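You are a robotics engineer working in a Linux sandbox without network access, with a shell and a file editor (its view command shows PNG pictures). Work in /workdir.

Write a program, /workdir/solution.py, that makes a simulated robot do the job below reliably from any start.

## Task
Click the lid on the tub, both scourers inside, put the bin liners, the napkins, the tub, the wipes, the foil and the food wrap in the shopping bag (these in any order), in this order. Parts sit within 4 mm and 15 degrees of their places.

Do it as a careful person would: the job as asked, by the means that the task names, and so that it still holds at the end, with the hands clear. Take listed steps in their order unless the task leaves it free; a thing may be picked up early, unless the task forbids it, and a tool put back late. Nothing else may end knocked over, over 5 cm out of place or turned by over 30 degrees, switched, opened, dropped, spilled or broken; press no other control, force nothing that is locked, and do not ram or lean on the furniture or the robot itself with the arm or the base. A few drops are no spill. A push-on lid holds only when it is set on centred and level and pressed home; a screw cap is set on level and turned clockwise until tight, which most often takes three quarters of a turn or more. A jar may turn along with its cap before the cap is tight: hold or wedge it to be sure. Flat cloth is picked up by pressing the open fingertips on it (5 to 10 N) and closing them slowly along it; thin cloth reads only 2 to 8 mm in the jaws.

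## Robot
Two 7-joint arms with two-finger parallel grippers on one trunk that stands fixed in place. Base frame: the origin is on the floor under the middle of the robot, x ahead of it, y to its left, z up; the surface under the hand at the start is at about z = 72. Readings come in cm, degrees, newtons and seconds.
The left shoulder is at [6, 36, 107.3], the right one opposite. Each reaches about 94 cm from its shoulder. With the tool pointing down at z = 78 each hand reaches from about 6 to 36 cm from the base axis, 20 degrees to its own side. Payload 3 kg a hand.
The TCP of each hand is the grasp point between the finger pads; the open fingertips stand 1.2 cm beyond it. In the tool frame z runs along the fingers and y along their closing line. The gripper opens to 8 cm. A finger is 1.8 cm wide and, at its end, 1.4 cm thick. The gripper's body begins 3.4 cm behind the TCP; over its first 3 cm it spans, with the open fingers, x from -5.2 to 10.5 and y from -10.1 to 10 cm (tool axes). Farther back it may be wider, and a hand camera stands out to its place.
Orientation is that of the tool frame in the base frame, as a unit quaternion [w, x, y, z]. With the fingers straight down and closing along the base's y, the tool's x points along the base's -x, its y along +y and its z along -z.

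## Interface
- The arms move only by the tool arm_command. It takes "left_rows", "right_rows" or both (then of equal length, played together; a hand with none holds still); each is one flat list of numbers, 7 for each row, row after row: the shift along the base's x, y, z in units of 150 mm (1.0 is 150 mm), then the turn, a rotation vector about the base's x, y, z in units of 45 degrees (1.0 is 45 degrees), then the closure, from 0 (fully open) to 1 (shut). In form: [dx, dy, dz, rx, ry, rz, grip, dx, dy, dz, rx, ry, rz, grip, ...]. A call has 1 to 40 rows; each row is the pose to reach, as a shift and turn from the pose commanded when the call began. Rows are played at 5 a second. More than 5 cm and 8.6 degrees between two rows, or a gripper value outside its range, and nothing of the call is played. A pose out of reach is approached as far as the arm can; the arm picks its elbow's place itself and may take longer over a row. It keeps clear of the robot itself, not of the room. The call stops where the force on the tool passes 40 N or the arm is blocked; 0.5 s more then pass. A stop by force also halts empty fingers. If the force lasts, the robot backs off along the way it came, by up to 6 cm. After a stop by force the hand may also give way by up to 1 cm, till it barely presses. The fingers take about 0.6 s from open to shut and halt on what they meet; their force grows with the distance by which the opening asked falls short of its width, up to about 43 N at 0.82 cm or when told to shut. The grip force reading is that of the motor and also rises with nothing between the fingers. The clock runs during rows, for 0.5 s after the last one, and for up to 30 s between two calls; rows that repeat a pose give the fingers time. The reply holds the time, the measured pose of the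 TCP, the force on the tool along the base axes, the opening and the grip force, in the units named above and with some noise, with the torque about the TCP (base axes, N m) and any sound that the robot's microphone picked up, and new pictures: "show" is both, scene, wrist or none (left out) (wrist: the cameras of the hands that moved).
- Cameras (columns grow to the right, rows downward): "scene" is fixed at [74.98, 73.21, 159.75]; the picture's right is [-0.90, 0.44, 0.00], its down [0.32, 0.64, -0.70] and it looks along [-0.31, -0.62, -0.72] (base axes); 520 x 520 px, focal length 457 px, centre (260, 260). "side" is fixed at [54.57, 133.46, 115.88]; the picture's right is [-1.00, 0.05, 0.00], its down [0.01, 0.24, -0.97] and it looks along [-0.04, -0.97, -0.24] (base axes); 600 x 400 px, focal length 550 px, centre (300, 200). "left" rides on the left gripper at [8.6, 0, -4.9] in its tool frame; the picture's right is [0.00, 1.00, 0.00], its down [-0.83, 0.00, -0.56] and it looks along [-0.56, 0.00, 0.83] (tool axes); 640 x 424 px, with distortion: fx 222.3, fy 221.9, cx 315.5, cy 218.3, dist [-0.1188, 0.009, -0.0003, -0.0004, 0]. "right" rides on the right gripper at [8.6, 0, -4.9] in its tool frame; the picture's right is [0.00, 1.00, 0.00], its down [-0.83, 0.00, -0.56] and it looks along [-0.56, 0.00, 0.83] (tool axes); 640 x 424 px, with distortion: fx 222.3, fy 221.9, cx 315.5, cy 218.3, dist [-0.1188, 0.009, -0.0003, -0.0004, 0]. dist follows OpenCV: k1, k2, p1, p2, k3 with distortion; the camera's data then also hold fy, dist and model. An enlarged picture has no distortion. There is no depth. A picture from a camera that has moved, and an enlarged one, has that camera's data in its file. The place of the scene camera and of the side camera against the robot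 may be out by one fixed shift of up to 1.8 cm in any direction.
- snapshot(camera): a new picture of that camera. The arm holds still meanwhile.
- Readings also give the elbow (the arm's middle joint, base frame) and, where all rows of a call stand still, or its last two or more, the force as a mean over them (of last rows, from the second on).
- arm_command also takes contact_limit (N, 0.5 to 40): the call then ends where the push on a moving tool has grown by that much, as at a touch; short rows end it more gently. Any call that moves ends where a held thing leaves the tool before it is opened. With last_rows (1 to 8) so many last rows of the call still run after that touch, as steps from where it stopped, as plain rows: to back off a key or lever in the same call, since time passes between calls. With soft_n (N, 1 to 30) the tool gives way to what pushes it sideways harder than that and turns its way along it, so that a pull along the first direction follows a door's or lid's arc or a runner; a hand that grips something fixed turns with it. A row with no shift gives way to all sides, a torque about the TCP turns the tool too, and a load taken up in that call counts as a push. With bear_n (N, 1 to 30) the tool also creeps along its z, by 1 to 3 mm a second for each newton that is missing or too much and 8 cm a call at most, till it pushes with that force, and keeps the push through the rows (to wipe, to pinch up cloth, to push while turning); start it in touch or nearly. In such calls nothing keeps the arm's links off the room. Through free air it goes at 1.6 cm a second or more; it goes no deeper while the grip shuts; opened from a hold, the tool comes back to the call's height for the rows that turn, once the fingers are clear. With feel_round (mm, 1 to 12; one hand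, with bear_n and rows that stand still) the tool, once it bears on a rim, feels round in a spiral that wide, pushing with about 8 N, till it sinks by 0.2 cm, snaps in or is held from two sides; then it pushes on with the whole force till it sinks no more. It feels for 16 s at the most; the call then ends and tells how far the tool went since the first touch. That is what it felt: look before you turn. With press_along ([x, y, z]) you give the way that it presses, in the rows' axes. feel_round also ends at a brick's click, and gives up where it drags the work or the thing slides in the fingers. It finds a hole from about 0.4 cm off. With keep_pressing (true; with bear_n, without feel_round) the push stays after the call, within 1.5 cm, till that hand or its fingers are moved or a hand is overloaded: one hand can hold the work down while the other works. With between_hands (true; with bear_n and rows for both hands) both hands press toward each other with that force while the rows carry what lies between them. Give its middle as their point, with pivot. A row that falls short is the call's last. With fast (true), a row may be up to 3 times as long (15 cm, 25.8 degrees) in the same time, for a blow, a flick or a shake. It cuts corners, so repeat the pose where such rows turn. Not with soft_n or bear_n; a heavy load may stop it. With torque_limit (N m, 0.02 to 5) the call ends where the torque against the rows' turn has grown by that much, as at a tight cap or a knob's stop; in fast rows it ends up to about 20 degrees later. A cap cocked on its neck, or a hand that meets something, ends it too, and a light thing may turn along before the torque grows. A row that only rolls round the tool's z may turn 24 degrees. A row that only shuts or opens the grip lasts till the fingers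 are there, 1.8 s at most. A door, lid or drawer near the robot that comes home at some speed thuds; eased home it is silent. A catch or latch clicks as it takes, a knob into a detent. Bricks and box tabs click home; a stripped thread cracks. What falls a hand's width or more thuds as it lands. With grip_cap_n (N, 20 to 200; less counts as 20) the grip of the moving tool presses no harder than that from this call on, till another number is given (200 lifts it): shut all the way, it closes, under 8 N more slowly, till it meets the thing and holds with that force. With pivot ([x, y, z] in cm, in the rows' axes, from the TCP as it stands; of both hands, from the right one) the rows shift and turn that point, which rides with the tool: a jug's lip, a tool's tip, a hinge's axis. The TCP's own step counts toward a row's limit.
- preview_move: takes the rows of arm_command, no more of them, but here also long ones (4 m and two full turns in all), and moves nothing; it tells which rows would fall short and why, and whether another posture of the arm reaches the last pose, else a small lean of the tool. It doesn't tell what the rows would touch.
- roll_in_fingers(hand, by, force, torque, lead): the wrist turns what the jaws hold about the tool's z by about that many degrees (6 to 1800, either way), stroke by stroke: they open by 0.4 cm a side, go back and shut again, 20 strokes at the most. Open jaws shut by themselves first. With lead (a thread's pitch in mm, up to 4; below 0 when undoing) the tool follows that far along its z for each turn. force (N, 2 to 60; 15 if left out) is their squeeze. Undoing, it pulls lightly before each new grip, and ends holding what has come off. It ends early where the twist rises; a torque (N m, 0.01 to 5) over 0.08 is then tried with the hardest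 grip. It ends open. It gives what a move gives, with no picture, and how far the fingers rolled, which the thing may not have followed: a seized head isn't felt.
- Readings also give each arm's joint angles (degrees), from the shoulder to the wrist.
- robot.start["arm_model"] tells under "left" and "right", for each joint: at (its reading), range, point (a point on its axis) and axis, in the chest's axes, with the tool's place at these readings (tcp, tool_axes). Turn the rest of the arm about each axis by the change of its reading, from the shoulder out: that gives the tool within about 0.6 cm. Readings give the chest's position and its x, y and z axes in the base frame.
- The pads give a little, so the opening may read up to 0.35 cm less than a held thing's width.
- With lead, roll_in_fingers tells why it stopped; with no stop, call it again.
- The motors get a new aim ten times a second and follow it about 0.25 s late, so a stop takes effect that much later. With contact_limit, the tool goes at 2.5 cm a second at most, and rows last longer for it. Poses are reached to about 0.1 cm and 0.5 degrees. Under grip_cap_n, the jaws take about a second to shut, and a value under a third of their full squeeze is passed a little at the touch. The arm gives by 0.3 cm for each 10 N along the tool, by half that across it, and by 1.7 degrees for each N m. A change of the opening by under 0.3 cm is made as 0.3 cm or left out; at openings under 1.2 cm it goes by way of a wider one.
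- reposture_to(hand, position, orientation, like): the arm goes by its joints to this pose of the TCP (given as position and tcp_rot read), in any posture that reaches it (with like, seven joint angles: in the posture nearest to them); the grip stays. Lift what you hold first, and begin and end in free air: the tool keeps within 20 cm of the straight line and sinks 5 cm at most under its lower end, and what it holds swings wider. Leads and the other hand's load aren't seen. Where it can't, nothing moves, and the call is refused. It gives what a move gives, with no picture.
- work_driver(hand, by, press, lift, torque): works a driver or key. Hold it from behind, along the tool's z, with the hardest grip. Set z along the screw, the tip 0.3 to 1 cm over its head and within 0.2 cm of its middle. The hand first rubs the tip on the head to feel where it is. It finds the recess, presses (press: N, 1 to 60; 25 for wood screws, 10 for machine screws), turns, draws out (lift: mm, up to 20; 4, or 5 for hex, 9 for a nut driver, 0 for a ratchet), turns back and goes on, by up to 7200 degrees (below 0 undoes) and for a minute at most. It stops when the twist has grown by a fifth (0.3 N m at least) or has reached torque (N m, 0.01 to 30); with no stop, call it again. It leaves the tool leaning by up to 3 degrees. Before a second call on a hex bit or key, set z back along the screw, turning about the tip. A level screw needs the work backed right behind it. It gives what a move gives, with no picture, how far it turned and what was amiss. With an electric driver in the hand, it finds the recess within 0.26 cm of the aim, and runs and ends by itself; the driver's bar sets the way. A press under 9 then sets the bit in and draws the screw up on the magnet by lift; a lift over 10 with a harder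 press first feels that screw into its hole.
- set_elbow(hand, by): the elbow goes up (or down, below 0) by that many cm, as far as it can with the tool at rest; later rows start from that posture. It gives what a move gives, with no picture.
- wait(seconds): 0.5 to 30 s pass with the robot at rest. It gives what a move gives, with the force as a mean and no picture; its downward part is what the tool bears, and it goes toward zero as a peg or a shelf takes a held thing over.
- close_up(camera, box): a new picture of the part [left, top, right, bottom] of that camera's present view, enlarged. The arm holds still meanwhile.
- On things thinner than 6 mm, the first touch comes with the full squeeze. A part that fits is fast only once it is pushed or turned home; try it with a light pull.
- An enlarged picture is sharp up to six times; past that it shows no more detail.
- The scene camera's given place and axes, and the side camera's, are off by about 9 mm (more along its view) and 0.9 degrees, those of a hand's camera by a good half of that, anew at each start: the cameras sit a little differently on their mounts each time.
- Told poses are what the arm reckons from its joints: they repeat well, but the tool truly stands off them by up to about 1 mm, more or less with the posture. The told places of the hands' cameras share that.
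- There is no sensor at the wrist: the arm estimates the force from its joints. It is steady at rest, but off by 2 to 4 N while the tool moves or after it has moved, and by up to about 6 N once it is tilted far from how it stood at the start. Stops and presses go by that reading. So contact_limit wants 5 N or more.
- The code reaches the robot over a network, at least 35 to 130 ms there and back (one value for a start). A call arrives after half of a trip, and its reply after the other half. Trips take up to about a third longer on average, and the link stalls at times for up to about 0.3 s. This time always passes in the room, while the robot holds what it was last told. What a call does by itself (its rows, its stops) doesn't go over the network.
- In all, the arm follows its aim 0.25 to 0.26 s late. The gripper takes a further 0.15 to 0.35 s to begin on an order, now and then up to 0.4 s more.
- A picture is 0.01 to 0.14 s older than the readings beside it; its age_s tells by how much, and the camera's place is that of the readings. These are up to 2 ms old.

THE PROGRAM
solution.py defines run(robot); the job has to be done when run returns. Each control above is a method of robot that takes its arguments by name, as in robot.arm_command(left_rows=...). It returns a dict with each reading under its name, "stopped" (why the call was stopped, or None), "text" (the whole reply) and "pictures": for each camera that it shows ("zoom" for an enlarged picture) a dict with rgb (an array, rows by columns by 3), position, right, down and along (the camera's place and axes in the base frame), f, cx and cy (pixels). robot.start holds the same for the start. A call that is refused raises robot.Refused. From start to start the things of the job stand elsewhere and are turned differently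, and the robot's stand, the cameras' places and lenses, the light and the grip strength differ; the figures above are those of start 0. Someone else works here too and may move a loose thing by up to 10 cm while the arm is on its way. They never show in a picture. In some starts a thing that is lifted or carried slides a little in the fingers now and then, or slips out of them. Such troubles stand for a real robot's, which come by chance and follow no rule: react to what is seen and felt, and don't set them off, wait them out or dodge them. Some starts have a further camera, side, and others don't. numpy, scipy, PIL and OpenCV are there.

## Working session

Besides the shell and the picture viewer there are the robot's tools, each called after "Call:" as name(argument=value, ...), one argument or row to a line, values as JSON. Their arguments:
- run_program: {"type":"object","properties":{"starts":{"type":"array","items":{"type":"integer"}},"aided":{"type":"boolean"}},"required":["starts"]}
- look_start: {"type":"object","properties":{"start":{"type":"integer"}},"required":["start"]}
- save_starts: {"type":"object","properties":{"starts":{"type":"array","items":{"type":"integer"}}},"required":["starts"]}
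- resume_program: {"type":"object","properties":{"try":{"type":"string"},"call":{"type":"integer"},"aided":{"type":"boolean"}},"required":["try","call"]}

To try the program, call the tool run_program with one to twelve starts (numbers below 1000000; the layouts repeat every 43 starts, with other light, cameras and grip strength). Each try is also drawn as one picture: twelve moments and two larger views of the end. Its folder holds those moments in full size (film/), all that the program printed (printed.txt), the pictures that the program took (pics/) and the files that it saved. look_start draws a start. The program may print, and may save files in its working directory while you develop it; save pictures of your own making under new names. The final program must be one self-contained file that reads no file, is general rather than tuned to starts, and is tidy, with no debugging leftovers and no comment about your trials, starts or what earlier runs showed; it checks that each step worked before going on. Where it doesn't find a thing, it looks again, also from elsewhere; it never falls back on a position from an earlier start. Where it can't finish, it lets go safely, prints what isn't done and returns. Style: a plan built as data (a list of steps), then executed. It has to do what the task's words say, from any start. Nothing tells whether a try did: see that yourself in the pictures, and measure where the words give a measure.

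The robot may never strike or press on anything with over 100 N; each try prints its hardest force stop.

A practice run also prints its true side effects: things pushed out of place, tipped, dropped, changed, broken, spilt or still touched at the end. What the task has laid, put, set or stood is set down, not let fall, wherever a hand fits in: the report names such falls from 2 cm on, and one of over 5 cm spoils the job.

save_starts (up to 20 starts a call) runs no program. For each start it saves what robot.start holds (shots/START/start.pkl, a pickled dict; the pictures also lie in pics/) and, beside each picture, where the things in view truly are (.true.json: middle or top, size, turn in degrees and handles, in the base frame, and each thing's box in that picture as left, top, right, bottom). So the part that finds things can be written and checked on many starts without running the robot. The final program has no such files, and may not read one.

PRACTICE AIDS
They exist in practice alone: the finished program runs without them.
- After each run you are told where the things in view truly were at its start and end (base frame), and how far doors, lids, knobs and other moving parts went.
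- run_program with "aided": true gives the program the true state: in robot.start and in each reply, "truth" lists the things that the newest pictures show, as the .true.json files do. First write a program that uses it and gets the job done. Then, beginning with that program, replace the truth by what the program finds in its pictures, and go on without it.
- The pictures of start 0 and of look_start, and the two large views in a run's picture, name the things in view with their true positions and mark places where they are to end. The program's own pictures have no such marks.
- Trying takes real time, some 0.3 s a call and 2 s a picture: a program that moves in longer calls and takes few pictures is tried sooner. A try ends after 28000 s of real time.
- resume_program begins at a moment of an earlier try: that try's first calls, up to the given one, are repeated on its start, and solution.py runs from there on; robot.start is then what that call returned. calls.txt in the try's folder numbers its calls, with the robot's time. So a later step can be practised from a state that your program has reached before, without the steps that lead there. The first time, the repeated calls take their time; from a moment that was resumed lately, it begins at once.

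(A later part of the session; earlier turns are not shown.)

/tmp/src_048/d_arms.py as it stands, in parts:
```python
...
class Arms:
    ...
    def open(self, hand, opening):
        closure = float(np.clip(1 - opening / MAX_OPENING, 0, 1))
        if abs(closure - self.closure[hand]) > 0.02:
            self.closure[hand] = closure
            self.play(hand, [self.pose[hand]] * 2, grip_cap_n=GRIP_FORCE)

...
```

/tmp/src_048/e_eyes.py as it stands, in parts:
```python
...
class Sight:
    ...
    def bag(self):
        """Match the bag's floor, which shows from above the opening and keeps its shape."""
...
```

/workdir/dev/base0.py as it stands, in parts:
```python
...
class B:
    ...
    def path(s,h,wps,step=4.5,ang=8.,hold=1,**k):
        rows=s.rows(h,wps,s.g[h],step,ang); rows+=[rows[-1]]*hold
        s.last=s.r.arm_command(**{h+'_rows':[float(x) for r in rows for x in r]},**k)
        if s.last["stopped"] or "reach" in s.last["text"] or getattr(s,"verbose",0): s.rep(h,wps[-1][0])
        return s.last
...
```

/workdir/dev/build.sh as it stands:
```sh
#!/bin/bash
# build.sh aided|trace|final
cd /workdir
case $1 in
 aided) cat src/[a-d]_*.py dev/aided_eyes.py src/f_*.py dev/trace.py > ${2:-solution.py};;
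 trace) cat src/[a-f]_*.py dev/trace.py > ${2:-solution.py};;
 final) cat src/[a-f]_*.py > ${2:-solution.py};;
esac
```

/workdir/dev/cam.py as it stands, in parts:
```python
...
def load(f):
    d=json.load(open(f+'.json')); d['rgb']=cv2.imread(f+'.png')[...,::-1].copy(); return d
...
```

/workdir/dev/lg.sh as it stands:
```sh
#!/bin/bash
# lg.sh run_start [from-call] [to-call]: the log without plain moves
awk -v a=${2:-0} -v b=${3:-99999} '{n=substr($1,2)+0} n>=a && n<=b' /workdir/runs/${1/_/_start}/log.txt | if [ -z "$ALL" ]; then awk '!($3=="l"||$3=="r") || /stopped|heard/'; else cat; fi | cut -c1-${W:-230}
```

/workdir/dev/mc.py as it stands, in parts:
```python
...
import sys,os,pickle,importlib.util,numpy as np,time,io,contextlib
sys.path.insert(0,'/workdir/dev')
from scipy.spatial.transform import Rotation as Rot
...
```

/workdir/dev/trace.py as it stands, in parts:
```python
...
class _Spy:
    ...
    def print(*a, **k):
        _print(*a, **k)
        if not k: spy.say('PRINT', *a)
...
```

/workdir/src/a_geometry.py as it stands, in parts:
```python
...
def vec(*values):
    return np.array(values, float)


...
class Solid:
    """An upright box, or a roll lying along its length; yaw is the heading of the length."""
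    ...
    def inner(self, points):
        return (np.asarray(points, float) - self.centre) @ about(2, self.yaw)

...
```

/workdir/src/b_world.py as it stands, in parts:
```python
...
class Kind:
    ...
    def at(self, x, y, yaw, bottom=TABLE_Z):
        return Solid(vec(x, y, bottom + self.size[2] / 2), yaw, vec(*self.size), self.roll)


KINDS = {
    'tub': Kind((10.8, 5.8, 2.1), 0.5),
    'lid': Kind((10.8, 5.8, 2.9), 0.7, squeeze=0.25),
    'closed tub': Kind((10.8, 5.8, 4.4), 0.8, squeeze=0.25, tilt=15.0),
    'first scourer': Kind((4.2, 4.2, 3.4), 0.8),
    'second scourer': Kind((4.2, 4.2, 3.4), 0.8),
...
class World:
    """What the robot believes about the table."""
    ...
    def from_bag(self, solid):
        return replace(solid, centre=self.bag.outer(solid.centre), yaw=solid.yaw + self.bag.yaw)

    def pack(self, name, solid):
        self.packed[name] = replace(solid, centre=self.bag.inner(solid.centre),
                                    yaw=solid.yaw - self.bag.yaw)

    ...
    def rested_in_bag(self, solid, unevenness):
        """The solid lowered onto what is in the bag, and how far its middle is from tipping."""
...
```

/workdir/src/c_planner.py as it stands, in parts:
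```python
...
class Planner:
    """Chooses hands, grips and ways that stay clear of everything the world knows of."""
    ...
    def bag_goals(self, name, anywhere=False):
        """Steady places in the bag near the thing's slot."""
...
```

Call:
run_program(
  starts=[43,44,45,46,47,48,49,50,51,52,53,54],
  aided=true,
)

```text
start 43: the program ran to its end; ended at 471 s after 356 calls; force stops 0; side effects: none; picture: runs/053_start43/film.png
truly, at the start (base frame, cm): tub middle [80.4, 26.1, 73.0], turned -14.0 degrees; steel scourer middle [61.0, 21.6, 73.7], turned 110.0 degrees; steel scourer middle [43.3, 30.6, 73.7], turned 65.0 degrees; tub lid middle [59.6, 31.8, 73.4], turned -167.0 degrees; bin liners middle [46.6, 45.4, 74.6], turned 151.0 degrees; shopping bag middle [52.4, -4.0, 79.2]; napkins middle [78.6, -22.7, 74.1], turned -133.0 degrees; wipes middle [70.1, -43.5, 73.6], turned -162.0 degrees; foil middle [40.5, -36.4, 74.1], turned 93.0 degrees; food wrap middle [52.7, -37.4, 74.1], turned 159.0 degrees
truly, at the end (base frame, cm): tub middle [54.2, -5.3, 81.1], turned 37.0 degrees; steel scourer middle [56.3, -4.1, 82.1], turned -155.0 degrees; steel scourer middle [52.3, -7.0, 82.0], turned 103.0 degrees; tub lid middle [54.3, -5.5, 82.8], turned -143.0 degrees; bin liners middle [48.7, 4.2, 74.6], turned -45.0 degrees; shopping bag middle [51.8, -4.0, 79.3]; napkins middle [55.9, -1.7, 78.3]; wipes middle [52.4, -8.5, 77.8]; foil middle [51.8, -3.0, 74.1], turned -138.0 degrees; food wrap middle [52.5, -11.5, 74.2], turned 130.0 degrees
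Setback: the fingers missed the wipes
Done.
end 470.6

start 44: the program ran to its end; ended at 455 s after 354 calls; force stops 0; side effects: none; picture: runs/053_start44/film.png
truly, at the start (base frame, cm): tub middle [35.7, 13.4, 73.0], turned -100.0 degrees; steel scourer middle [30.4, 26.6, 73.7], turned 105.0 degrees; steel scourer middle [66.6, -1.4, 73.7], turned 5.0 degrees; tub lid middle [42.1, 35.1, 73.4], turned -46.0 degrees; bin liners middle [55.2, 22.5, 74.6], turned 106.0 degrees; shopping bag middle [42.4, -14.0, 79.2]; napkins middle [60.9, -35.1, 74.1], turned 3.0 degrees; wipes middle [54.4, -56.8, 73.6], turned 76.0 degrees; foil middle [31.7, -43.5, 74.1], turned -88.0 degrees; food wrap middle [39.5, -47.6, 74.1], turned 171.0 degrees
truly, at the end (base frame, cm): tub middle [34.9, -12.5, 77.4], turned -102.0 degrees; steel scourer middle [33.8, -12.1, 74.8], turned -109.0 degrees; steel scourer middle [33.8, -12.1, 79.7], turned 71.0 degrees; tub lid middle [33.1, -12.0, 77.4], turned 61.0 degrees; bin liners middle [39.3, -6.6, 74.6], turned -45.0 degrees; shopping bag middle [41.7, -13.9, 79.3]; napkins middle [45.7, -10.8, 78.3]; wipes middle [42.6, -19.1, 77.8]; foil middle [41.7, -13.9, 74.1], turned 41.0 degrees; food wrap middle [42.7, -21.9, 74.2], turned 128.0 degrees
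Set down in the bag, but not to be made out there: the closed tub
Done.
end 455.3

start 45: the program ran to its end; ended at 455 s after 361 calls; force stops 0; side effects: none; picture: runs/053_start45/film.png
truly, at the start (base frame, cm): tub middle [70.4, 36.3, 73.0], turned 23.0 degrees; steel scourer middle [56.0, 52.4, 73.7], turned -117.0 degrees; steel scourer middle [53.5, 36.6, 73.7], turned -57.0 degrees; tub lid middle [73.3, 48.0, 73.4], turned -12.0 degrees; bin liners middle [88.9, 19.5, 74.6], turned 162.0 degrees; shopping bag middle [62.4, 6.0, 79.2]; napkins middle [85.3, -22.7, 74.1], turned 36.0 degrees; wipes middle [84.5, -34.4, 73.6], turned -95.0 degrees; foil middle [51.1, -26.3, 74.1], turned -80.0 degrees; food wrap middle [63.4, -21.7, 74.1], turned 176.0 degrees
truly, at the end (base frame, cm): tub middle [64.1, 4.6, 81.0], turned 36.0 degrees; steel scourer middle [66.1, 5.8, 82.1], turned -111.0 degrees; steel scourer middle [62.2, 2.9, 81.9], turned -19.0 degrees; tub lid middle [64.2, 4.4, 82.8], turned 36.0 degrees; bin liners middle [58.8, 14.1, 74.6], turned -46.0 degrees; shopping bag middle [61.8, 6.0, 79.3]; napkins middle [65.1, 9.2, 78.3]; wipes middle [62.5, 1.2, 77.8]; foil middle [61.9, 7.3, 74.1], turned -138.0 degrees; food wrap middle [62.3, -1.1, 74.2], turned 127.0 degrees
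Done.
end 454.6

start 46: the program ran to its end; ended at 575 s after 460 calls; force stops 0; side effects: none; picture: runs/053_start46/film.png
truly, at the start (base frame, cm): tub middle [54.2, 21.0, 73.0], turned -43.0 degrees; steel scourer middle [55.7, 37.4, 73.7], turned 162.0 degrees; steel scourer middle [78.1, 24.2, 73.7], turned 59.0 degrees; tub lid middle [39.8, 34.4, 73.4], turned -147.0 degrees; bin liners middle [71.6, 6.4, 74.6], turned -115.0 degrees; shopping bag middle [47.4, -9.0, 79.2]; napkins middle [64.8, -20.5, 74.1], turned -85.0 degrees; wipes middle [69.2, -47.8, 73.6], turned 65.0 degrees; foil middle [37.0, -40.0, 74.1], turned -81.0 degrees; food wrap middle [46.0, -36.2, 74.1], turned -180.0 degrees
truly, at the end (base frame, cm): tub middle [48.2, -9.9, 81.0], turned -137.0 degrees; steel scourer middle [50.0, -8.5, 82.2], turned 32.0 degrees; steel scourer middle [46.4, -11.8, 81.9], turned -42.0 degrees; tub lid middle [48.2, -10.1, 82.8], turned 43.0 degrees; bin liners middle [42.5, 0.4, 74.6], turned 133.0 degrees; shopping bag middle [46.7, -9.0, 79.3]; napkins middle [50.5, -5.3, 78.3]; wipes middle [47.1, -13.4, 77.8]; foil middle [46.4, -7.7, 74.2], turned 41.0 degrees; food wrap middle [47.2, -16.1, 74.2], turned -51.0 degrees
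Setback: the lid came off
Done.
end 574.8

start 47: the program ran to its end; ended at 426 s after 338 calls; force stops 0; side effects: none; picture: runs/053_start47/film.png
truly, at the start (base frame, cm): tub middle [55.8, 50.7, 73.0], turned -84.0 degrees; steel scourer middle [49.6, 41.0, 73.7], turned 81.0 degrees; steel scourer middle [62.9, 31.6, 73.7], turned 46.0 degrees; tub lid middle [75.4, 38.5, 73.4], turned 140.0 degrees; bin liners middle [88.9, 30.7, 74.6], turned -171.0 degrees; shopping bag middle [62.4, 6.0, 79.2]; napkins middle [70.4, -21.5, 74.1], turned -71.0 degrees; wipes middle [81.6, -22.3, 73.6], turned 168.0 degrees; foil middle [51.3, -33.9, 74.1], turned -91.0 degrees; food wrap middle [57.8, -30.5, 74.1], turned 1.0 degrees
truly, at the end (base frame, cm): tub middle [64.4, 4.7, 81.1], turned 37.0 degrees; steel scourer middle [66.4, 5.9, 82.2], turned 116.0 degrees; steel scourer middle [62.5, 3.0, 82.0], turned 171.0 degrees; tub lid middle [64.4, 4.5, 82.9], turned -143.0 degrees; bin liners middle [59.8, 13.2, 74.6], turned -46.0 degrees; shopping bag middle [61.8, 6.0, 79.3]; napkins middle [65.9, 8.4, 78.2]; wipes middle [62.4, 1.3, 77.8]; foil middle [61.0, 7.8, 74.1], turned -138.0 degrees; food wrap middle [61.9, 0.2, 74.2], turned 129.0 degrees
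Done.
end 426.5

start 48: the program ran to its end; ended at 471 s after 367 calls; force stops 0; side effects: none; picture: runs/053_start48/film.png
truly, at the start (base frame, cm): tub middle [54.8, 8.0, 73.0], turned 171.0 degrees; steel scourer middle [39.6, 21.2, 73.7], turned -36.0 degrees; steel scourer middle [42.4, 2.8, 73.7], turned 129.0 degrees; tub lid middle [71.2, 0.6, 73.4], turned -81.0 degrees; bin liners middle [60.9, 20.7, 74.6], turned 100.0 degrees; shopping bag middle [47.4, -19.0, 79.2]; napkins middle [79.0, -40.7, 74.1], turned -5.0 degrees; wipes middle [65.0, -68.8, 73.6], turned -122.0 degrees; foil middle [36.6, -47.2, 74.1], turned 95.0 degrees; food wrap middle [47.7, -46.6, 74.1], turned -176.0 degrees
truly, at the end (base frame, cm): tub middle [48.7, -20.1, 81.0], turned 38.0 degrees; steel scourer middle [50.5, -18.8, 82.2], turned -108.0 degrees; steel scourer middle [46.7, -21.9, 81.9], turned 72.0 degrees; tub lid middle [48.7, -20.3, 82.8], turned -142.0 degrees; bin liners middle [44.0, -10.8, 74.6], turned -47.0 degrees; shopping bag middle [46.7, -19.0, 79.3]; napkins middle [50.5, -15.8, 78.3]; wipes middle [47.5, -23.8, 77.8]; foil middle [46.6, -18.2, 74.2], turned 43.0 degrees; food wrap middle [47.7, -25.6, 74.2], turned -51.0 degrees
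Done.
end 470.9

start 49: the program ran to its end; ended at 443 s after 341 calls; force stops 0; side effects: none; picture: runs/053_start49/film.png
truly, at the start (base frame, cm): tub middle [61.2, 35.8, 73.0], turned -105.0 degrees; steel scourer middle [49.5, 42.2, 73.7], turned 87.0 degrees; steel scourer middle [40.9, 20.8, 73.7], turned -34.0 degrees; tub lid middle [52.8, 21.4, 73.4], turned 94.0 degrees; bin liners middle [79.1, 16.4, 74.6], turned 158.0 degrees; shopping bag middle [52.4, -4.0, 79.2]; napkins middle [72.3, -30.2, 74.1], turned -130.0 degrees; wipes middle [69.3, -47.3, 73.6], turned -128.0 degrees; foil middle [41.6, -31.6, 74.1], turned -100.0 degrees; food wrap middle [50.7, -33.5, 74.1], turned 179.0 degrees
truly, at the end (base frame, cm): tub middle [53.9, -4.4, 81.1], turned -141.0 degrees; steel scourer middle [55.8, -3.1, 82.3], turned 125.0 degrees; steel scourer middle [52.0, -6.2, 82.0], turned -57.0 degrees; tub lid middle [53.9, -4.6, 83.0], turned 40.0 degrees; bin liners middle [48.7, 4.3, 74.6], turned -46.0 degrees; shopping bag middle [51.8, -3.8, 79.3]; napkins middle [55.9, -1.0, 78.2]; wipes middle [52.4, -8.5, 77.8]; foil middle [51.7, -2.7, 74.2], turned -138.0 degrees; food wrap middle [52.3, -11.0, 74.2], turned 129.0 degrees
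Done.
end 442.8

start 50: the program ran to its end; ended at 523 s after 386 calls; force stops 0; side effects: none; picture: runs/053_start50/film.png
truly, at the start (base frame, cm): tub middle [39.6, 16.6, 73.0], turned 133.0 degrees; steel scourer middle [39.3, 40.6, 73.7], turned 142.0 degrees; steel scourer middle [51.7, 19.4, 73.7], turned -32.0 degrees; tub lid middle [64.1, 24.3, 73.4], turned -30.0 degrees; bin liners middle [70.2, 10.3, 74.6], turned 49.0 degrees; shopping bag middle [47.4, -9.0, 79.2]; napkins middle [72.4, -26.4, 74.1], turned 104.0 degrees; wipes middle [57.4, -50.0, 73.6], turned -111.0 degrees; foil middle [36.5, -38.9, 74.1], turned -92.0 degrees; food wrap middle [46.1, -40.9, 74.1], turned 2.0 degrees
truly, at the end (base frame, cm): tub middle [49.0, -9.7, 81.1], turned -138.0 degrees; steel scourer middle [50.9, -8.4, 82.2], turned -113.0 degrees; steel scourer middle [47.3, -11.7, 82.0], turned 8.0 degrees; tub lid middle [49.1, -10.0, 82.9], turned 42.0 degrees; bin liners middle [43.8, -0.8, 74.6], turned -47.0 degrees; shopping bag middle [46.7, -9.0, 79.3]; napkins middle [50.3, -6.4, 78.3]; wipes middle [47.0, -14.4, 77.8]; foil middle [46.8, -8.1, 74.2], turned -137.0 degrees; food wrap middle [47.1, -16.1, 74.2], turned 129.0 degrees
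Setback: the foil slipped out
Setback: the right hand stopped: stopped in row 6 (right hand): the held thing left the tool; the commanded pose is now the measured one
Done.
end 523.1

start 51: the program ran to its end; ended at 482 s after 379 calls; force stops 0; side effects: none; picture: runs/053_start51/film.png
truly, at the start (base frame, cm): tub middle [43.8, 28.5, 73.0], turned -180.0 degrees; steel scourer middle [61.2, 23.3, 73.7], turned 29.0 degrees; steel scourer middle [33.4, 42.9, 73.7], turned -146.0 degrees; tub lid middle [50.0, 41.0, 73.4], turned -89.0 degrees; bin liners middle [63.7, 40.8, 74.6], turned -56.0 degrees; shopping bag middle [47.4, 1.0, 79.2]; napkins middle [73.8, -14.0, 74.1], turned 51.0 degrees; wipes middle [55.9, -36.6, 73.6], turned -34.0 degrees; foil middle [36.2, -40.2, 74.1], turned -85.0 degrees; food wrap middle [43.9, -29.5, 74.1], turned -177.0 degrees
truly, at the end (base frame, cm): tub middle [49.1, 0.5, 81.0], turned 39.0 degrees; steel scourer middle [51.1, 1.7, 82.2], turned 163.0 degrees; steel scourer middle [47.2, -1.3, 82.0], turned 72.0 degrees; tub lid middle [49.2, 0.2, 82.8], turned 39.0 degrees; bin liners middle [44.0, 9.2, 74.6], turned -45.0 degrees; shopping bag middle [46.7, 1.1, 79.3]; napkins middle [50.5, 4.6, 78.3]; wipes middle [47.1, -3.4, 77.8]; foil middle [46.3, 2.2, 74.1], turned 42.0 degrees; food wrap middle [47.4, -5.7, 74.2], turned 130.0 degrees
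Setback: the second scourer is not to be seen on the table
Done.
end 482.4

start 52: the program ran to its end; ended at 573 s after 419 calls; force stops 0; side effects: none; picture: runs/053_start52/film.png
truly, at the start (base frame, cm): tub middle [59.1, 35.0, 73.0], turned 86.0 degrees; steel scourer middle [50.6, 34.7, 73.7], turned 117.0 degrees; steel scourer middle [73.4, 34.5, 73.7], turned 67.0 degrees; tub lid middle [79.3, 24.3, 73.4], turned 144.0 degrees; bin liners middle [62.4, 54.9, 74.6], turned 70.0 degrees; shopping bag middle [62.4, 6.0, 79.2]; napkins middle [89.2, -13.9, 74.1], turned -95.0 degrees; wipes middle [67.0, -30.5, 73.6], turned 85.0 degrees; foil middle [61.7, -18.8, 74.1], turned 1.0 degrees; food wrap middle [68.4, -41.2, 74.1], turned 98.0 degrees
truly, at the end (base frame, cm): tub middle [63.9, 5.4, 81.1], turned -140.0 degrees; steel scourer middle [62.1, 3.5, 82.0], turned -17.0 degrees; steel scourer middle [65.9, 6.7, 82.2], turned 16.0 degrees; tub lid middle [64.0, 5.1, 82.9], turned -140.0 degrees; bin liners middle [57.8, 15.5, 74.6], turned 134.0 degrees; shopping bag middle [61.8, 6.1, 79.3]; napkins middle [66.0, 8.5, 78.2]; wipes middle [62.3, 0.7, 77.8]; foil middle [61.6, 7.1, 74.1], turned 42.0 degrees; food wrap middle [62.2, -1.2, 74.2], turned 129.0 degrees
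Done.
end 572.5

start 53: the program ran to its end; ended at 463 s after 370 calls; force stops 0; side effects: none; picture: runs/053_start53/film.png
truly, at the start (base frame, cm): tub middle [38.7, 65.8, 73.0], turned -15.0 degrees; steel scourer middle [50.7, 72.9, 73.7], turned 163.0 degrees; steel scourer middle [41.0, 56.9, 73.7], turned 24.0 degrees; tub lid middle [63.4, 48.4, 73.4], turned 69.0 degrees; bin liners middle [61.8, 77.6, 74.6], turned 129.0 degrees; shopping bag middle [42.4, 36.0, 79.2]; napkins middle [65.8, 6.8, 74.1], turned 78.0 degrees; wipes middle [53.5, 6.9, 73.6], turned 171.0 degrees; foil middle [31.5, 3.5, 74.1], turned -91.0 degrees; food wrap middle [43.9, 1.0, 74.1], turned -1.0 degrees
truly, at the end (base frame, cm): tub middle [43.6, 34.9, 81.0], turned 40.0 degrees; steel scourer middle [41.8, 33.1, 81.9], turned -155.0 degrees; steel scourer middle [45.5, 36.2, 82.2], turned 155.0 degrees; tub lid middle [43.7, 34.7, 82.8], turned 40.0 degrees; bin liners middle [39.1, 44.1, 74.6], turned -45.0 degrees; shopping bag middle [41.7, 36.0, 79.3]; napkins middle [45.6, 39.5, 78.3]; wipes middle [42.0, 31.6, 77.8]; foil middle [41.9, 37.3, 74.2], turned -138.0 degrees; food wrap middle [42.6, 28.9, 74.2], turned 129.0 degrees
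Done.
end 462.8

start 54: the program ran to its end; ended at 507 s after 379 calls; force stops 0; side effects: none; picture: runs/053_start54/film.png
truly, at the start (base frame, cm): tub middle [35.8, 16.4, 73.0], turned -168.0 degrees; steel scourer middle [38.3, 34.2, 73.7], turned -141.0 degrees; steel scourer middle [34.5, 25.0, 73.7], turned -17.0 degrees; tub lid middle [61.0, 26.4, 73.4], turned -79.0 degrees; bin liners middle [52.0, 7.9, 74.6], turned 161.0 degrees; shopping bag middle [42.4, -14.0, 79.2]; napkins middle [58.1, -28.5, 74.1], turned -96.0 degrees; wipes middle [70.3, -48.7, 73.6], turned 159.0 degrees; foil middle [31.5, -57.0, 74.1], turned 85.0 degrees; food wrap middle [40.3, -43.2, 74.1], turned 169.0 degrees
truly, at the end (base frame, cm): tub middle [43.5, -15.2, 81.1], turned -135.0 degrees; steel scourer middle [41.8, -17.2, 82.0], turned -101.0 degrees; steel scourer middle [45.3, -13.6, 82.2], turned -4.0 degrees; tub lid middle [43.6, -15.4, 82.9], turned -135.0 degrees; bin liners middle [38.4, -6.4, 74.6], turned -46.0 degrees; shopping bag middle [41.8, -14.0, 79.3]; napkins middle [45.5, -10.7, 78.3]; wipes middle [42.7, -18.8, 77.8]; foil middle [41.5, -12.9, 74.1], turned 41.0 degrees; food wrap middle [42.2, -21.1, 74.2], turned 128.0 degrees
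Done.
end 506.6
```

```bash
cd /workdir && ALL=1 dev/lg.sh 053_44 318 | cut -c1-200; echo; ALL=1 dev/lg.sh 053_46 | grep -B12 -A3 "lid came off" | cut -c1-200; echo;  ALL=1 dev/lg.sh 053_43 | grep -B9 -A5 "missed" | cut -c1-200
```

```text
#318 t=406.9 seen 0.4s closed t (36.0,12.5,81) d0.16 e0.18   
#320 t=406.9 transfer 0.2s closed tub left c3.3 [36.  12.5 75.6] y-99 p0 r0 o8.0 0.0 step[0. 0.]
#321 t=409.0 l 1 [35.97, 12.46, 82.87] F [1.4, -2.1, 0.2] w 7.99 ff 0.1 q [76, 8, -34, 154, -18, 29, -41] 
#322 t=410.2 l 3 [35.95, 12.55, 79.15] F [1.9, -1.9, 0.6] w 7.99 ff 0.1 q [76, 16, -33, 153, -10, 22, -46] 
#323 t=413.2 l 12 [35.99, 12.6, 75.67] F [0.4, -2.2, 0.6] w 7.99 ff 0.1 q [42, 20, -2, 156, 13, 4, -71] {'contact_limit': 8}
#324 t=415.0 l 2 [35.98, 12.54, 75.67] F [0.6, -1.8, 0.3] w 6.26 ff 0.1 q [42, 20, -2, 156, 13, 4, -71] 
#325 t=416.4 l 2 [35.98, 12.54, 75.67] F [0.6, -1.7, 0.3] w 5.8 ff 17.4 q [42, 20, -2, 156, 13, 4, -71] 
#326 t=417.6 l 3 [36.02, 12.6, 79.13] F [0.9, -2.4, -1.7] w 5.8 ff 17.3 q [77, 16, -33, 153, -9, 22, -47] 
#327 t=418.8 l 3 [35.97, 12.52, 82.87] F [1.7, -1.4, -1.9] w 5.8 ff 17.7 q [79, 8, -37, 154, -16, 30, -42] 
#328 t=418.8 placement 0.1s closed tub left c3.3 [ 39.1 -17.5  84.7] y-30 p15 r0 o6.5 0.36 step[0.9 0.9]
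#329 t=421.0 l 6 [36.01, 12.57, 98.01] F [0.8, -2.8, -1.4] w 5.8 ff 17.5 q [76, -20, -33, 149, -26, 60, -38] 
#330 t=424.0 l 11 [40.05, -16.59, 97.95] F [0.2, -2.5, -0.5] w 5.8 ff 17.5 q [79, 30, -28, 92, 19, 76, 14] 
#331 t=424.0 seen 0.1s    
#332 t=424.0 placement 0.1s closed tub left c3.1 [ 39.1 -17.5  84.7] y-30 p15 r0 o6.5 0.36 step[0.9 0.9]
#333 t=425.4 l 1 [40.06, -16.56, 98.0] F [0.6, -3.3, -0.1] w 5.8 ff 17.7 q [79, 29, -28, 93, 20, 76, 14] 
#334 t=427.8 l 9 [39.12, -17.44, 86.18] F [0.7, -1.9, -2.2] w 5.8 ff 17.2 q [78, 39, -26, 96, 25, 64, 11] 
#335 t=429.8 l 7 [39.13, -17.46, 84.9] F [2.0, -1.6, -0.3] w 5.8 ff 17.2 q [78, 40, -25, 95, 25, 64, 11] {'contact_limit': 8}
#336 t=431.2 l 2 [39.13, -17.47, 84.91] F [1.9, -1.7, 0.4] w 6.52 ff 0.0 q [78, 40, -25, 95, 25, 64, 11] 
#337 t=432.4 l 3 [39.15, -17.45, 86.78] F [1.1, -2.5, 0.3] w 6.52 ff 0.1 q [78, 39, -25, 95, 24, 66, 12] 
#338 t=433.3 l 2 [40.05, -16.51, 87.77] F [0.6, -1.7, 0.4] w 6.52 ff 0.0 q [77, 37, -26, 97, 24, 66, 11] 
#339 t=434.7 l 4 [39.95, -16.58, 98.02] F [0.2, -1.3, -1.3] w 6.52 ff 0.1 q [80, 29, -29, 93, 20, 76, 14] 
#340 t=434.7 seen 0.8s @bin lin (39.4,-6.8,44) d0.22 e0.23; @napkins (45.7,-11.0,-2) d0.23 e0.21   
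#341 t=434.7 viewpoint 0.0s left [ 43.4 -15.2 112.1] y-30 p0 r0
#342 t=437.4 l 5 [43.47, -15.21, 112.16] F [0.1, -2.1, -0.5] w 6.52 ff 0.1 q [84, 16, -35, 92, 10, 74, 17] 
#343 t=437.4 seen 0.9s   droop [] 
#344 t=437.4 viewpoint 0.0s left [ 43.4 -15.2 112.1] y-30 p0 r0
#345 t=439.2 l 1 [43.47, -15.24, 111.99] F [0.1, -1.7, 1.8] w 6.52 ff 0.0 q [84, 16, -35, 93, 10, 74, 18] 
#346 t=439.2 seen 0.9s    
#347 t=439.2 viewpoint 0.0s left [ 46.7 -14.3 112.1] y-180 p0 r0
#348 t=445.3 l 22 [46.7, -14.35, 112.18] F [0.5, -1.8, 0.3] w 6.52 ff 0.0 q [66, 17, -17, 89, 5, 75, -129] 
#349 t=446.1 l 1 [46.73, -14.25, 112.08] F [0.5, -1.6, 0.7] w 6.52 ff 0.1 q [65, 17, -17, 90, 5, 74, -132] 
#350 t=446.1 seen 0.7s @napkins (45.6,-11.0,-2) d0.23 e0.26   
#351 t=446.1 viewpoint 0.0s left [ 47.7  -4.2 112.1] y-120 p0 r0
#352 t=449.5 l 10 [47.6, -4.16, 112.06] F [0.6, -1.5, -0.1] w 6.52 ff 0.0 q [65, 4, -22, 107, 2, 69, -77] 
#353 t=449.5 seen 1.2s @napkins (45.6,-11.0,-2) d0.23 e0.21   
#353 t=449.5 PRINT Set down in the bag, but not to be made out there: the closed tub
#353 t=449.5 ===== withdraw []
#354 t=455.3 l 19 [32.04, 48.0, 134.06] F [0.5, -2.9, 0.3] w 6.52 ff 0.1 q [26, -49, -24, 114, -19, 112, 3] 
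#354 t=455.3 PRINT Done.

#338 t=439.6 r 2 [54.52, 21.0, 97.97] F [-0.7, -0.8, 1.1] w 8.0 ff 0.0 q [14, 54, 52, 69, -27, 71, -76] 
#339 t=439.6 seen 0.1s closed t (54.5,20.9,136) d0.16 e0.02   
#341 t=439.6 transfer 0.0s closed tub right c0.5 [54.5 20.9 75.6] y136 p0 r0 o8.0 0.0 step[0. 0.]
#342 t=441.5 r 6 [54.52, 20.92, 82.81] F [-1.0, 0.6, 1.2] w 8.0 ff 0.1 q [16, 66, 47, 72, -32, 58, -77] 
#343 t=441.5 seen 0.0s closed t (54.5,20.8,136) d0.16 e0.09   
#345 t=441.5 transfer 0.0s closed tub right c0.4 [54.5 20.8 75.6] y136 p0 r0 o8.0 0.0 step[0. 0.]
#346 t=442.5 r 1 [54.42, 20.89, 82.79] F [-0.3, 0.6, 0.7] w 8.0 ff 0.0 q [15, 65, 47, 73, -32, 57, -77] 
#347 t=443.6 r 3 [54.46, 20.79, 79.23] F [-1.1, 0.5, 1.2] w 8.0 ff 0.2 q [17, 69, 45, 71, -33, 56, -78] 
#348 t=446.6 r 12 [54.55, 20.81, 75.58] F [-0.6, 0.7, 1.2] w 8.0 ff 0.1 q [26, 68, 36, 68, -41, 56, -69] {'contact_limit': 8}
#349 t=448.4 r 2 [54.54, 20.81, 75.57] F [-0.7, 0.7, 1.3] w 6.3 ff 0.0 q [26, 68, 36, 68, -41, 56, -69] 
#350 t=449.5 r 2 [54.54, 20.81, 75.57] F [-0.4, 0.9, 1.4] w 5.8 ff 13.1 q [26, 68, 36, 68, -41, 56, -69] 
#351 t=450.7 r 3 [54.37, 20.85, 79.2] F [-0.1, 1.0, 0.6] w 5.8 ff 13.9 q [17, 68, 45, 72, -32, 55, -78]  heard: pop
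#351 t=450.7 PRINT Setback: the lid came off
#351 t=450.7 ===== recover []
#351 t=450.7 free_spots 1.4s lid ('left', 'right') 80
#352 t=450.7 placement 0.7s lid right c0.7 [39.6 24.7 74.2] y150 p0 r0 o8.0 0.0 step[0. 0.]

#238 t=329.5 seen 0.5s wipes (70.0,-43.6,108) d0.16 e0.14   
#240 t=329.5 transfer 0.0s wipes right c1.2 [ 70.  -43.6  74. ] y108 p0 r0 o8.0 0.0 step[0. 0.]
#241 t=331.2 r 1 [70.01, -43.47, 81.22] F [-1.2, -0.1, 0.6] w 7.96 ff 0.0 q [-11, 38, 4, 105, -4, 38, -112] 
#242 t=332.4 r 3 [69.98, -43.57, 77.66] F [-1.9, -0.2, 1.5] w 7.96 ff 0.1 q [-10, 42, 4, 104, -5, 34, -112] 
#243 t=335.4 r 12 [69.98, -43.6, 73.99] F [-1.6, -0.2, 4.8] w 7.96 ff 0.0 q [-11, 46, 4, 102, -5, 31, -112] {'contact_limit': 8}
#244 t=337.3 r 2 [70.01, -43.65, 73.98] F [-1.2, 0.4, 1.8] w 6.36 ff 0.1 q [-11, 46, 4, 102, -5, 31, -112] 
#245 t=339.3 r 2 [69.96, -43.62, 73.95] F [-1.2, 0.9, 1.1] w 4.66 ff 0.0 q [-11, 46, 4, 102, -5, 31, -112] 
#246 t=340.3 r 2 [69.96, -43.62, 73.95] F [-1.3, 0.9, 1.1] w 4.25 ff 0.1 q [-11, 46, 4, 102, -5, 31, -112] 
#247 t=341.4 r 2 [69.96, -43.62, 73.95] F [-1.1, 0.9, 1.1] w 3.89 ff 0.0 q [-11, 46, 4, 102, -5, 31, -112] 
#247 t=341.4 PRINT Setback: the fingers missed the wipes
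#247 t=341.4 ===== recover []
#248 t=342.8 r 2 [69.96, -43.62, 73.95] F [-1.1, 1.0, 1.3] w 7.96 ff 0.1 q [-11, 46, 4, 102, -5, 31, -112] 
#249 t=345.8 r 12 [69.95, -43.5, 97.98] F [-0.7, 1.8, -0.4] w 7.96 ff 0.1 q [-13, 22, 7, 103, -3, 55, -113] 
#250 t=345.8 seen 0.7s wipes (79.3,-46.4,107) d0.24 e0.33   
#250 t=345.8 ===== put_in_bag ['wipes']
```

```bash
cd /workdir && dev/lg.sh 053_44 180 318 | grep -E "=====|placement|@" | cut -c1-200 | tail -32; python3 - <<'E'
import pickle
S=pickle.load(open('/workdir/runs/053_start44/shots.pkl','rb'))
s=[x for x in S if x['n']<=318][-1]
for n,x in s['packed'].items(): print(n,x['centre'].round(2),round(x['yaw']),round(x['doubt'],2))
E
```

```text
#190 t=254.5 placement 0.0s bin liners right c1.0 [39.2 -6.6 75.4] y44 p0 r29 o5.9 0.0 step[0. 0.]
#194 t=258.8 placement 0.0s bin liners right c0.9 [39.2 -6.6 75.4] y44 p0 r29 o5.9 0.0 step[0. 0.]
#202 t=270.9 seen 0.1s @bin lin (39.3,-6.8,44) d0.23 e0.15   
#205 t=273.0 seen 0.4s @bin lin (39.5,-6.8,44) d0.23 e0.23; bag (42.0,-14.2,-0) d0.30 e1.05!!  droop [] 
#205 t=273.0 ===== put_in_bag ['foil']
#224 t=297.6 placement 0.0s foil right c1.5 [ 42.9 -13.4  75.6] y42 p0 r0 o4.9 1.2 step[0. 0.]
#228 t=304.1 placement 0.0s foil right c1.2 [ 42.9 -13.4  75.6] y42 p0 r0 o4.9 1.2 step[0. 0.]
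#236 t=316.8 seen 0.2s @bin lin (39.5,-6.8,44) d0.23 e0.21; @foil (42.2,-14.3,41) d0.23 e0.29   
#239 t=318.8 seen 0.3s @food wr (42.8,-21.9,37) d0.24 e0.14; bag (41.9,-14.3,-0) d0.30 e1.02!!  droop [] 
#239 t=318.8 ===== put_in_bag ['wipes']
#259 t=340.2 placement 0.0s wipes right c0.9 [ 42.7 -19.   78.5] y-10 p0 r0 o6.6 0.0 step[-0.1  0.7]
#262 t=344.7 seen 0.1s @bin lin (39.4,-6.9,44) d0.23 e0.21   
#263 t=344.7 placement 0.0s wipes right c0.8 [ 42.7 -19.   78.5] y-10 p0 r0 o6.6 0.0 step[-0.1  0.7]
#271 t=356.3 seen 0.1s @bin lin (39.3,-6.9,44) d0.23 e0.20; @wipes (42.6,-19.0,170) d0.21 e0.20   
#274 t=358.2 ===== put_in_bag ['napkins']
#293 t=377.9 placement 0.0s napkins right c2.2 [ 46.  -10.9  79.4] y7 p0 r0 o6.3 0.0 step[-1.2 -1. ]
#296 t=381.9 seen 0.1s @bin lin (39.3,-6.9,44) d0.22 e0.16   
#297 t=381.9 placement 0.0s napkins right c1.4 [ 46.  -10.9  79.6] y-0 p0 r0 o6.3 0.0 step[-1.2 -1. ]
#305 t=394.3 seen 0.1s @napkins (45.7,-11.0,-2) d0.23 e0.19   
#308 t=396.2 ===== put_in_bag ['closed tub']
food wrap [ 42.7  -21.97  74.4 ] 37 0.24
bin liners [39.32 -6.89 74.9 ] 44 0.22
foil [ 42.02 -14.4   74.4 ] 41 0.23
wipes [ 42.49 -19.01  78.15] 171 0.21
napkins [ 45.69 -11.07  78.94] -2 0.23
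```

```bash
cd /workdir && dev/lg.sh 053_44 308 321 | cut -c1-250; cat > /tmp/c5.py <<'E'
import sys; sys.argv=['x']; sys.path.insert(0,'/workdir/dev')
from mc import *
S=pickle.load(open('/workdir/runs/053_start44/shots.pkl','rb'))
s=[x for x in S if x['n']<=318][-1]
w=M.World(); w.bag=M.Solid(**s['bag']); w.table=M.Solid(**s['table'])
for n,x in s['packed'].items(): w.pack(n,M.Solid(**x))
p=M.Planner(w,None)
for g in p.bag_goals('closed tub')[:5]+p.bag_goals('closed tub',True)[:5]: print(w.bag.inner(g.solid.centre).round(1),g.solid.yaw,g.cost)
for x,y,a in ((1.2,-1,45),(1.2,-.2,45),(2,-1,45),(2,-1,52)):
    t=w.from_bag(replace(M.KINDS['closed tub'].at(0,0,0),centre=M.vec(x,y,0),yaw=a)); r,m=w.rested_in_bag(t,1.2); print(r.bottom,m)
E
python3 /tmp/c5.py
```

```text
#308 t=396.2 seen 0.2s   droop [] 
#308 t=396.2 ===== put_in_bag ['closed tub']
#310 t=396.2 preview left hand would fall short: row 7, 8, 9, 10, 11 (row 7: the arm would meet the other arm; short by 6.7 cm and 21.0 degrees; no clear posture reaches the last pose from here; it does with the tool turned by [-1
#312 t=400.1 transfer 0.4s closed tub left c4.1 [36.  12.6 75.6] y-99 p0 r0 o8.0 0.0 step[0. 0.]
#314 t=404.0 seen 0.4s    
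#316 t=404.0 transfer 0.2s closed tub left c3.4 [36.  12.6 75.6] y-99 p0 r0 o8.0 0.0 step[0. 0.]
#318 t=406.9 seen 0.4s closed t (36.0,12.5,81) d0.16 e0.18   
#320 t=406.9 transfer 0.2s closed tub left c3.3 [36.  12.5 75.6] y-99 p0 r0 o8.0 0.0 step[0. 0.]
[-3.  -4.5  1. ] -0.41894554411232876 3.0
[-3.  -4.5  1. ] 14.58105445588767 3.0
[-3.  -4.5  1. ] 119.58105445588767 3.0
[-3.  -4.5  1. ] 134.58105445588768 3.0
[-3.  -4.5  1. ] 149.58105445588768 3.0
81.04466218043416 -1.519480114204247
81.04466218043416 -0.8136939425329142
81.04466218043416 -1.5111459352071013
81.04466218043416 -1.579442311277562
```

```bash
cd /workdir && ALL=1 dev/lg.sh 053_50 | grep -B10 -A26 "foil slipped" | sed 's/ q \[[^]]*\]//' | cut -c1-190; echo; dev/lg.sh 053_51 0 135 | grep -v transfer| cut -c1-220 | tail -32
```

```text
#206 t=299.7 transfer 0.0s foil right c0.6 [ 36.5 -39.   75.3] y87 p0 r0 o6.8 0.0 step[0. 0.]
#207 t=302.5 r 6 [36.49, -39.02, 82.48] F [-1.6, 0.1, 0.5] w 7.97 ff 0.1 
#208 t=302.5 seen 0.7s foil (36.5,-38.9,87) d0.16 e0.05   
#210 t=302.5 transfer 0.0s foil right c0.6 [ 36.5 -38.9  75.3] y87 p0 r0 o6.8 0.0 step[0. 0.]
#211 t=304.6 r 1 [36.51, -38.97, 82.48] F [-1.8, 0.5, -0.4] w 7.97 ff 0.0 
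#212 t=306.2 r 2 [36.44, -38.86, 82.52] F [-1.2, -0.2, 0.3] w 6.97 ff 0.1 
#213 t=307.6 r 3 [36.44, -38.95, 78.94] F [-1.1, -1.9, 1.2] w 6.97 ff 0.0 
#214 t=310.6 r 12 [36.51, -38.85, 75.25] F [-1.4, -0.9, -0.1] w 6.97 ff 0.1 {'contact_limit': 8}
#215 t=313.7 r 4 [36.52, -38.84, 75.26] F [-1.7, -0.8, -0.3] w 4.12 ff 16.7 
#216 t=314.9 r 3 [36.49, -38.8, 78.87] F [-3.4, -0.4, -1.2] w 4.14 ff 0.0 
#216 t=314.9 PRINT Setback: the foil slipped out
#216 t=314.9 ===== recover []
#217 t=316.4 r 2 [36.48, -38.81, 78.87] F [-3.7, -0.3, -1.3] w 6.83 ff 0.1 
#218 t=319.0 r 9 [36.45, -39.02, 98.06] F [-1.1, -0.1, -2.5] w 6.83 ff 0.0 
#219 t=320.4 r 2 [36.44, -39.01, 98.05] F [-1.5, -0.3, -2.4] w 8.0 ff 0.0 
#220 t=320.4 seen 0.7s wipes (57.2,-50.1,159) d0.31 e0.24; napkins (72.3,-26.6,105) d0.38 e0.29; foil (36.6,-39.0,87) d0.24 e0.19   
#220 t=320.4 ===== fold_handle_out []
#221 t=320.4 viewpoint 0.0s right [ 46.6  -7.2 112.1] y90 p0 r0
#222 t=324.3 r 10 [46.54, -7.18, 112.04] F [-1.8, -2.5, -0.5] w 8.0 ff 0.0 
#223 t=324.3 seen 0.7s @food wr (47.5,-16.3,39) d0.24 e0.31; @bin lin (44.1,-1.1,43) d0.23 e0.39; bag (47.0,-9.1,-0) d0.30 e0.96!!  droop [] 
#223 t=324.3 ===== put_in_bag ['foil']
#225 t=324.3 transfer 0.1s foil right c0.9 [ 36.6 -39.   75.3] y87 p0 r0 o6.8 0.0 step[0. 0.]
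#226 t=328.1 r 10 [36.59, -38.96, 97.97] F [-1.0, 1.2, 0.0] w 8.0 ff 0.0 
#227 t=328.1 seen 0.4s wipes (57.3,-50.2,158) d0.31 e0.20; napkins (72.3,-26.6,105) d0.38 e0.25; foil (36.6,-38.9,87) d0.24 e0.17   
#229 t=328.1 transfer 0.0s foil right c0.8 [ 36.6 -38.9  75.3] y87 p0 r0 o6.8 0.0 step[0. 0.]
#230 t=330.9 r 6 [36.64, -39.02, 82.56] F [-1.7, -0.8, 1.6] w 8.0 ff 0.0 
#231 t=330.9 seen 0.7s foil (36.5,-38.8,87) d0.16 e0.02   
#233 t=330.9 transfer 0.0s foil right c0.7 [ 36.5 -38.8  75.3] y87 p0 r0 o6.8 0.0 step[0. 0.]
#234 t=332.9 r 1 [36.52, -38.95, 82.43] F [-2.1, -1.1, 1.1] w 8.0 ff 0.2 
#235 t=335.0 r 2 [36.55, -38.95, 82.51] F [-2.3, 0.0, 1.4] w 6.7 ff 0.0 
#236 t=336.4 r 3 [36.53, -38.81, 78.87] F [-1.7, 0.0, 0.7] w 6.7 ff 0.1 
#237 t=339.5 r 12 [36.49, -38.81, 75.3] F [-1.4, 1.8, 1.5] w 6.7 ff 0.1 {'contact_limit': 8}
#238 t=342.4 r 4 [36.45, -38.81, 75.31] F [-2.2, 1.7, 0.5] w 4.1 ff 20.7 
#239 t=343.8 r 3 [36.46, -38.77, 78.92] F [-1.9, 0.3, -3.8] w 4.1 ff 20.1 
#240 t=345.2 r 3 [36.5, -38.97, 82.46] F [-1.8, -0.8, -3.1] w 4.1 ff 19.7 
#241 t=345.2 placement 0.0s foil right c0.5 [47.  -8.3 75.6] y42 p0 r0 o4.9 0.0 step[-0.  -0.2]
#242 t=347.3 r 6 [36.64, -38.99, 98.11] F [-1.0, -0.2, -2.2] w 4.1 ff 21.2 

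#29 t=34.1 placement 0.0s first scourer left c0.3 [46.1 28.5 75.5] y0 p15 r0 o6.8 0.0 step[0. 0.]
#36 t=43.8 seen 0.9s tub (43.6,28.5,1) d0.16 e0.05 {'first scourer': 1}  
#36 t=43.8 ===== seat_scourer [2]
#42 t=52.2 seen 1.6s napkins (74.1,-14.1,49) d0.43 e0.28; second s (61.1,23.3,2) d0.24 e0.07 {'first scourer': 1}  
#46 t=56.0 seen 1.2s second s (61.1,23.4,1) d0.16 e0.17 {'first scourer': 1}  
#56 t=68.4 placement 0.1s second scourer left c1.3 [41.2 28.4 75.5] y-179 p0 r0 o6.8 0.0 step[5.7 5.7]
#58 t=71.9 seen 1.0s lid (50.0,41.1,92) d0.17 e0.14 {'first scourer': 1}  
#59 t=71.9 placement 0.1s second scourer left c1.1 [41.2 28.4 75.5] y-179 p0 r0 o6.8 0.0 step[5.7 5.7]
#66 t=82.3 seen 1.4s tub (43.6,28.5,1) d0.16 e0.02; second s (41.6,28.6,0) d0.39 e0.51 {'first scourer': 1}  
#66 t=82.3 ===== seat_scourer [2]
#66 t=82.3 free_spots 4.4s tub ('left', 'right') 80
#72 t=102.6 seen 1.0s second s (41.7,28.7,-0) d0.24 e0.62 {'first scourer': 1}  
#76 t=106.1 seen 1.0s  {'first scourer': 1}  
#86 t=118.1 placement 0.3s tub left c0.7 [40.  39.7 73.6] y-90 p-15 r0 o7.8 0.0 step[0. 0.]
#88 t=121.8 seen 1.2s  {'first scourer': 1}  
#89 t=121.8 placement 0.1s tub left c0.5 [40.  39.7 73.6] y-90 p-15 r0 o7.8 0.0 step[0. 0.]
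#92 t=128.0 l 8 [39.96, 39.69, 73.63] F [-0.8, -1.6, -0.5] w 5.79 ff 19.0 q [-31, 24, 26, 156, 50, 6, -148] {'contact_limit': 8} stopped in row 8 (left hand): the force on the tool changed by as much as was asked; the co
#96 t=131.7 seen 1.3s second s LOST; tub (39.9,39.7,90) d0.17 e0.16 {'first scourer': 1}  
#98 t=134.9 viewpoint 0.0s left [41.7 24.6 97.1] y-90 p0 r0
#100 t=136.5 seen 0.9s bin line (63.4,40.9,34) d0.41 e0.28 {'first scourer': 1, 'second scourer': -1}  
#100 t=136.5 PRINT Setback: the second scourer is not to be seen on the table
#100 t=136.5 ===== recover []
#102 t=138.4 seen 1.0s bin line (63.4,41.0,35) d0.41 e0.35 {'first scourer': 1, 'second scourer': -1}  
#102 t=138.4 ===== set_lid_on []
#106 t=142.2 seen 0.1s bin line (63.4,41.1,35) d0.28 e0.43 {'first scourer': 1, 'second scourer': -1}  
#110 t=145.0 seen 1.9s  {'first scourer': 1, 'second scourer': -1}  
#120 t=157.1 placement 0.0s lid left c0.0 [39.9 40.1 76.3] y-90 p-15 r0 o8.0 0.0 step[0. 0.]
#122 t=158.5 seen 1.5s  {'first scourer': 1, 'second scourer': -1}  
#123 t=158.5 placement 0.0s lid left c0.0 [39.9 40.1 76.3] y-90 p-15 r0 o8.0 0.0 step[0. 0.]
#130 t=168.5 seen 1.8s closed t (39.9,39.9,90) d0.17 e0.30   
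#130 t=168.5 ===== click_lid []
#133 t=171.8 seen 1.9s closed t (39.9,39.9,90) d0.16 e0.32   
```

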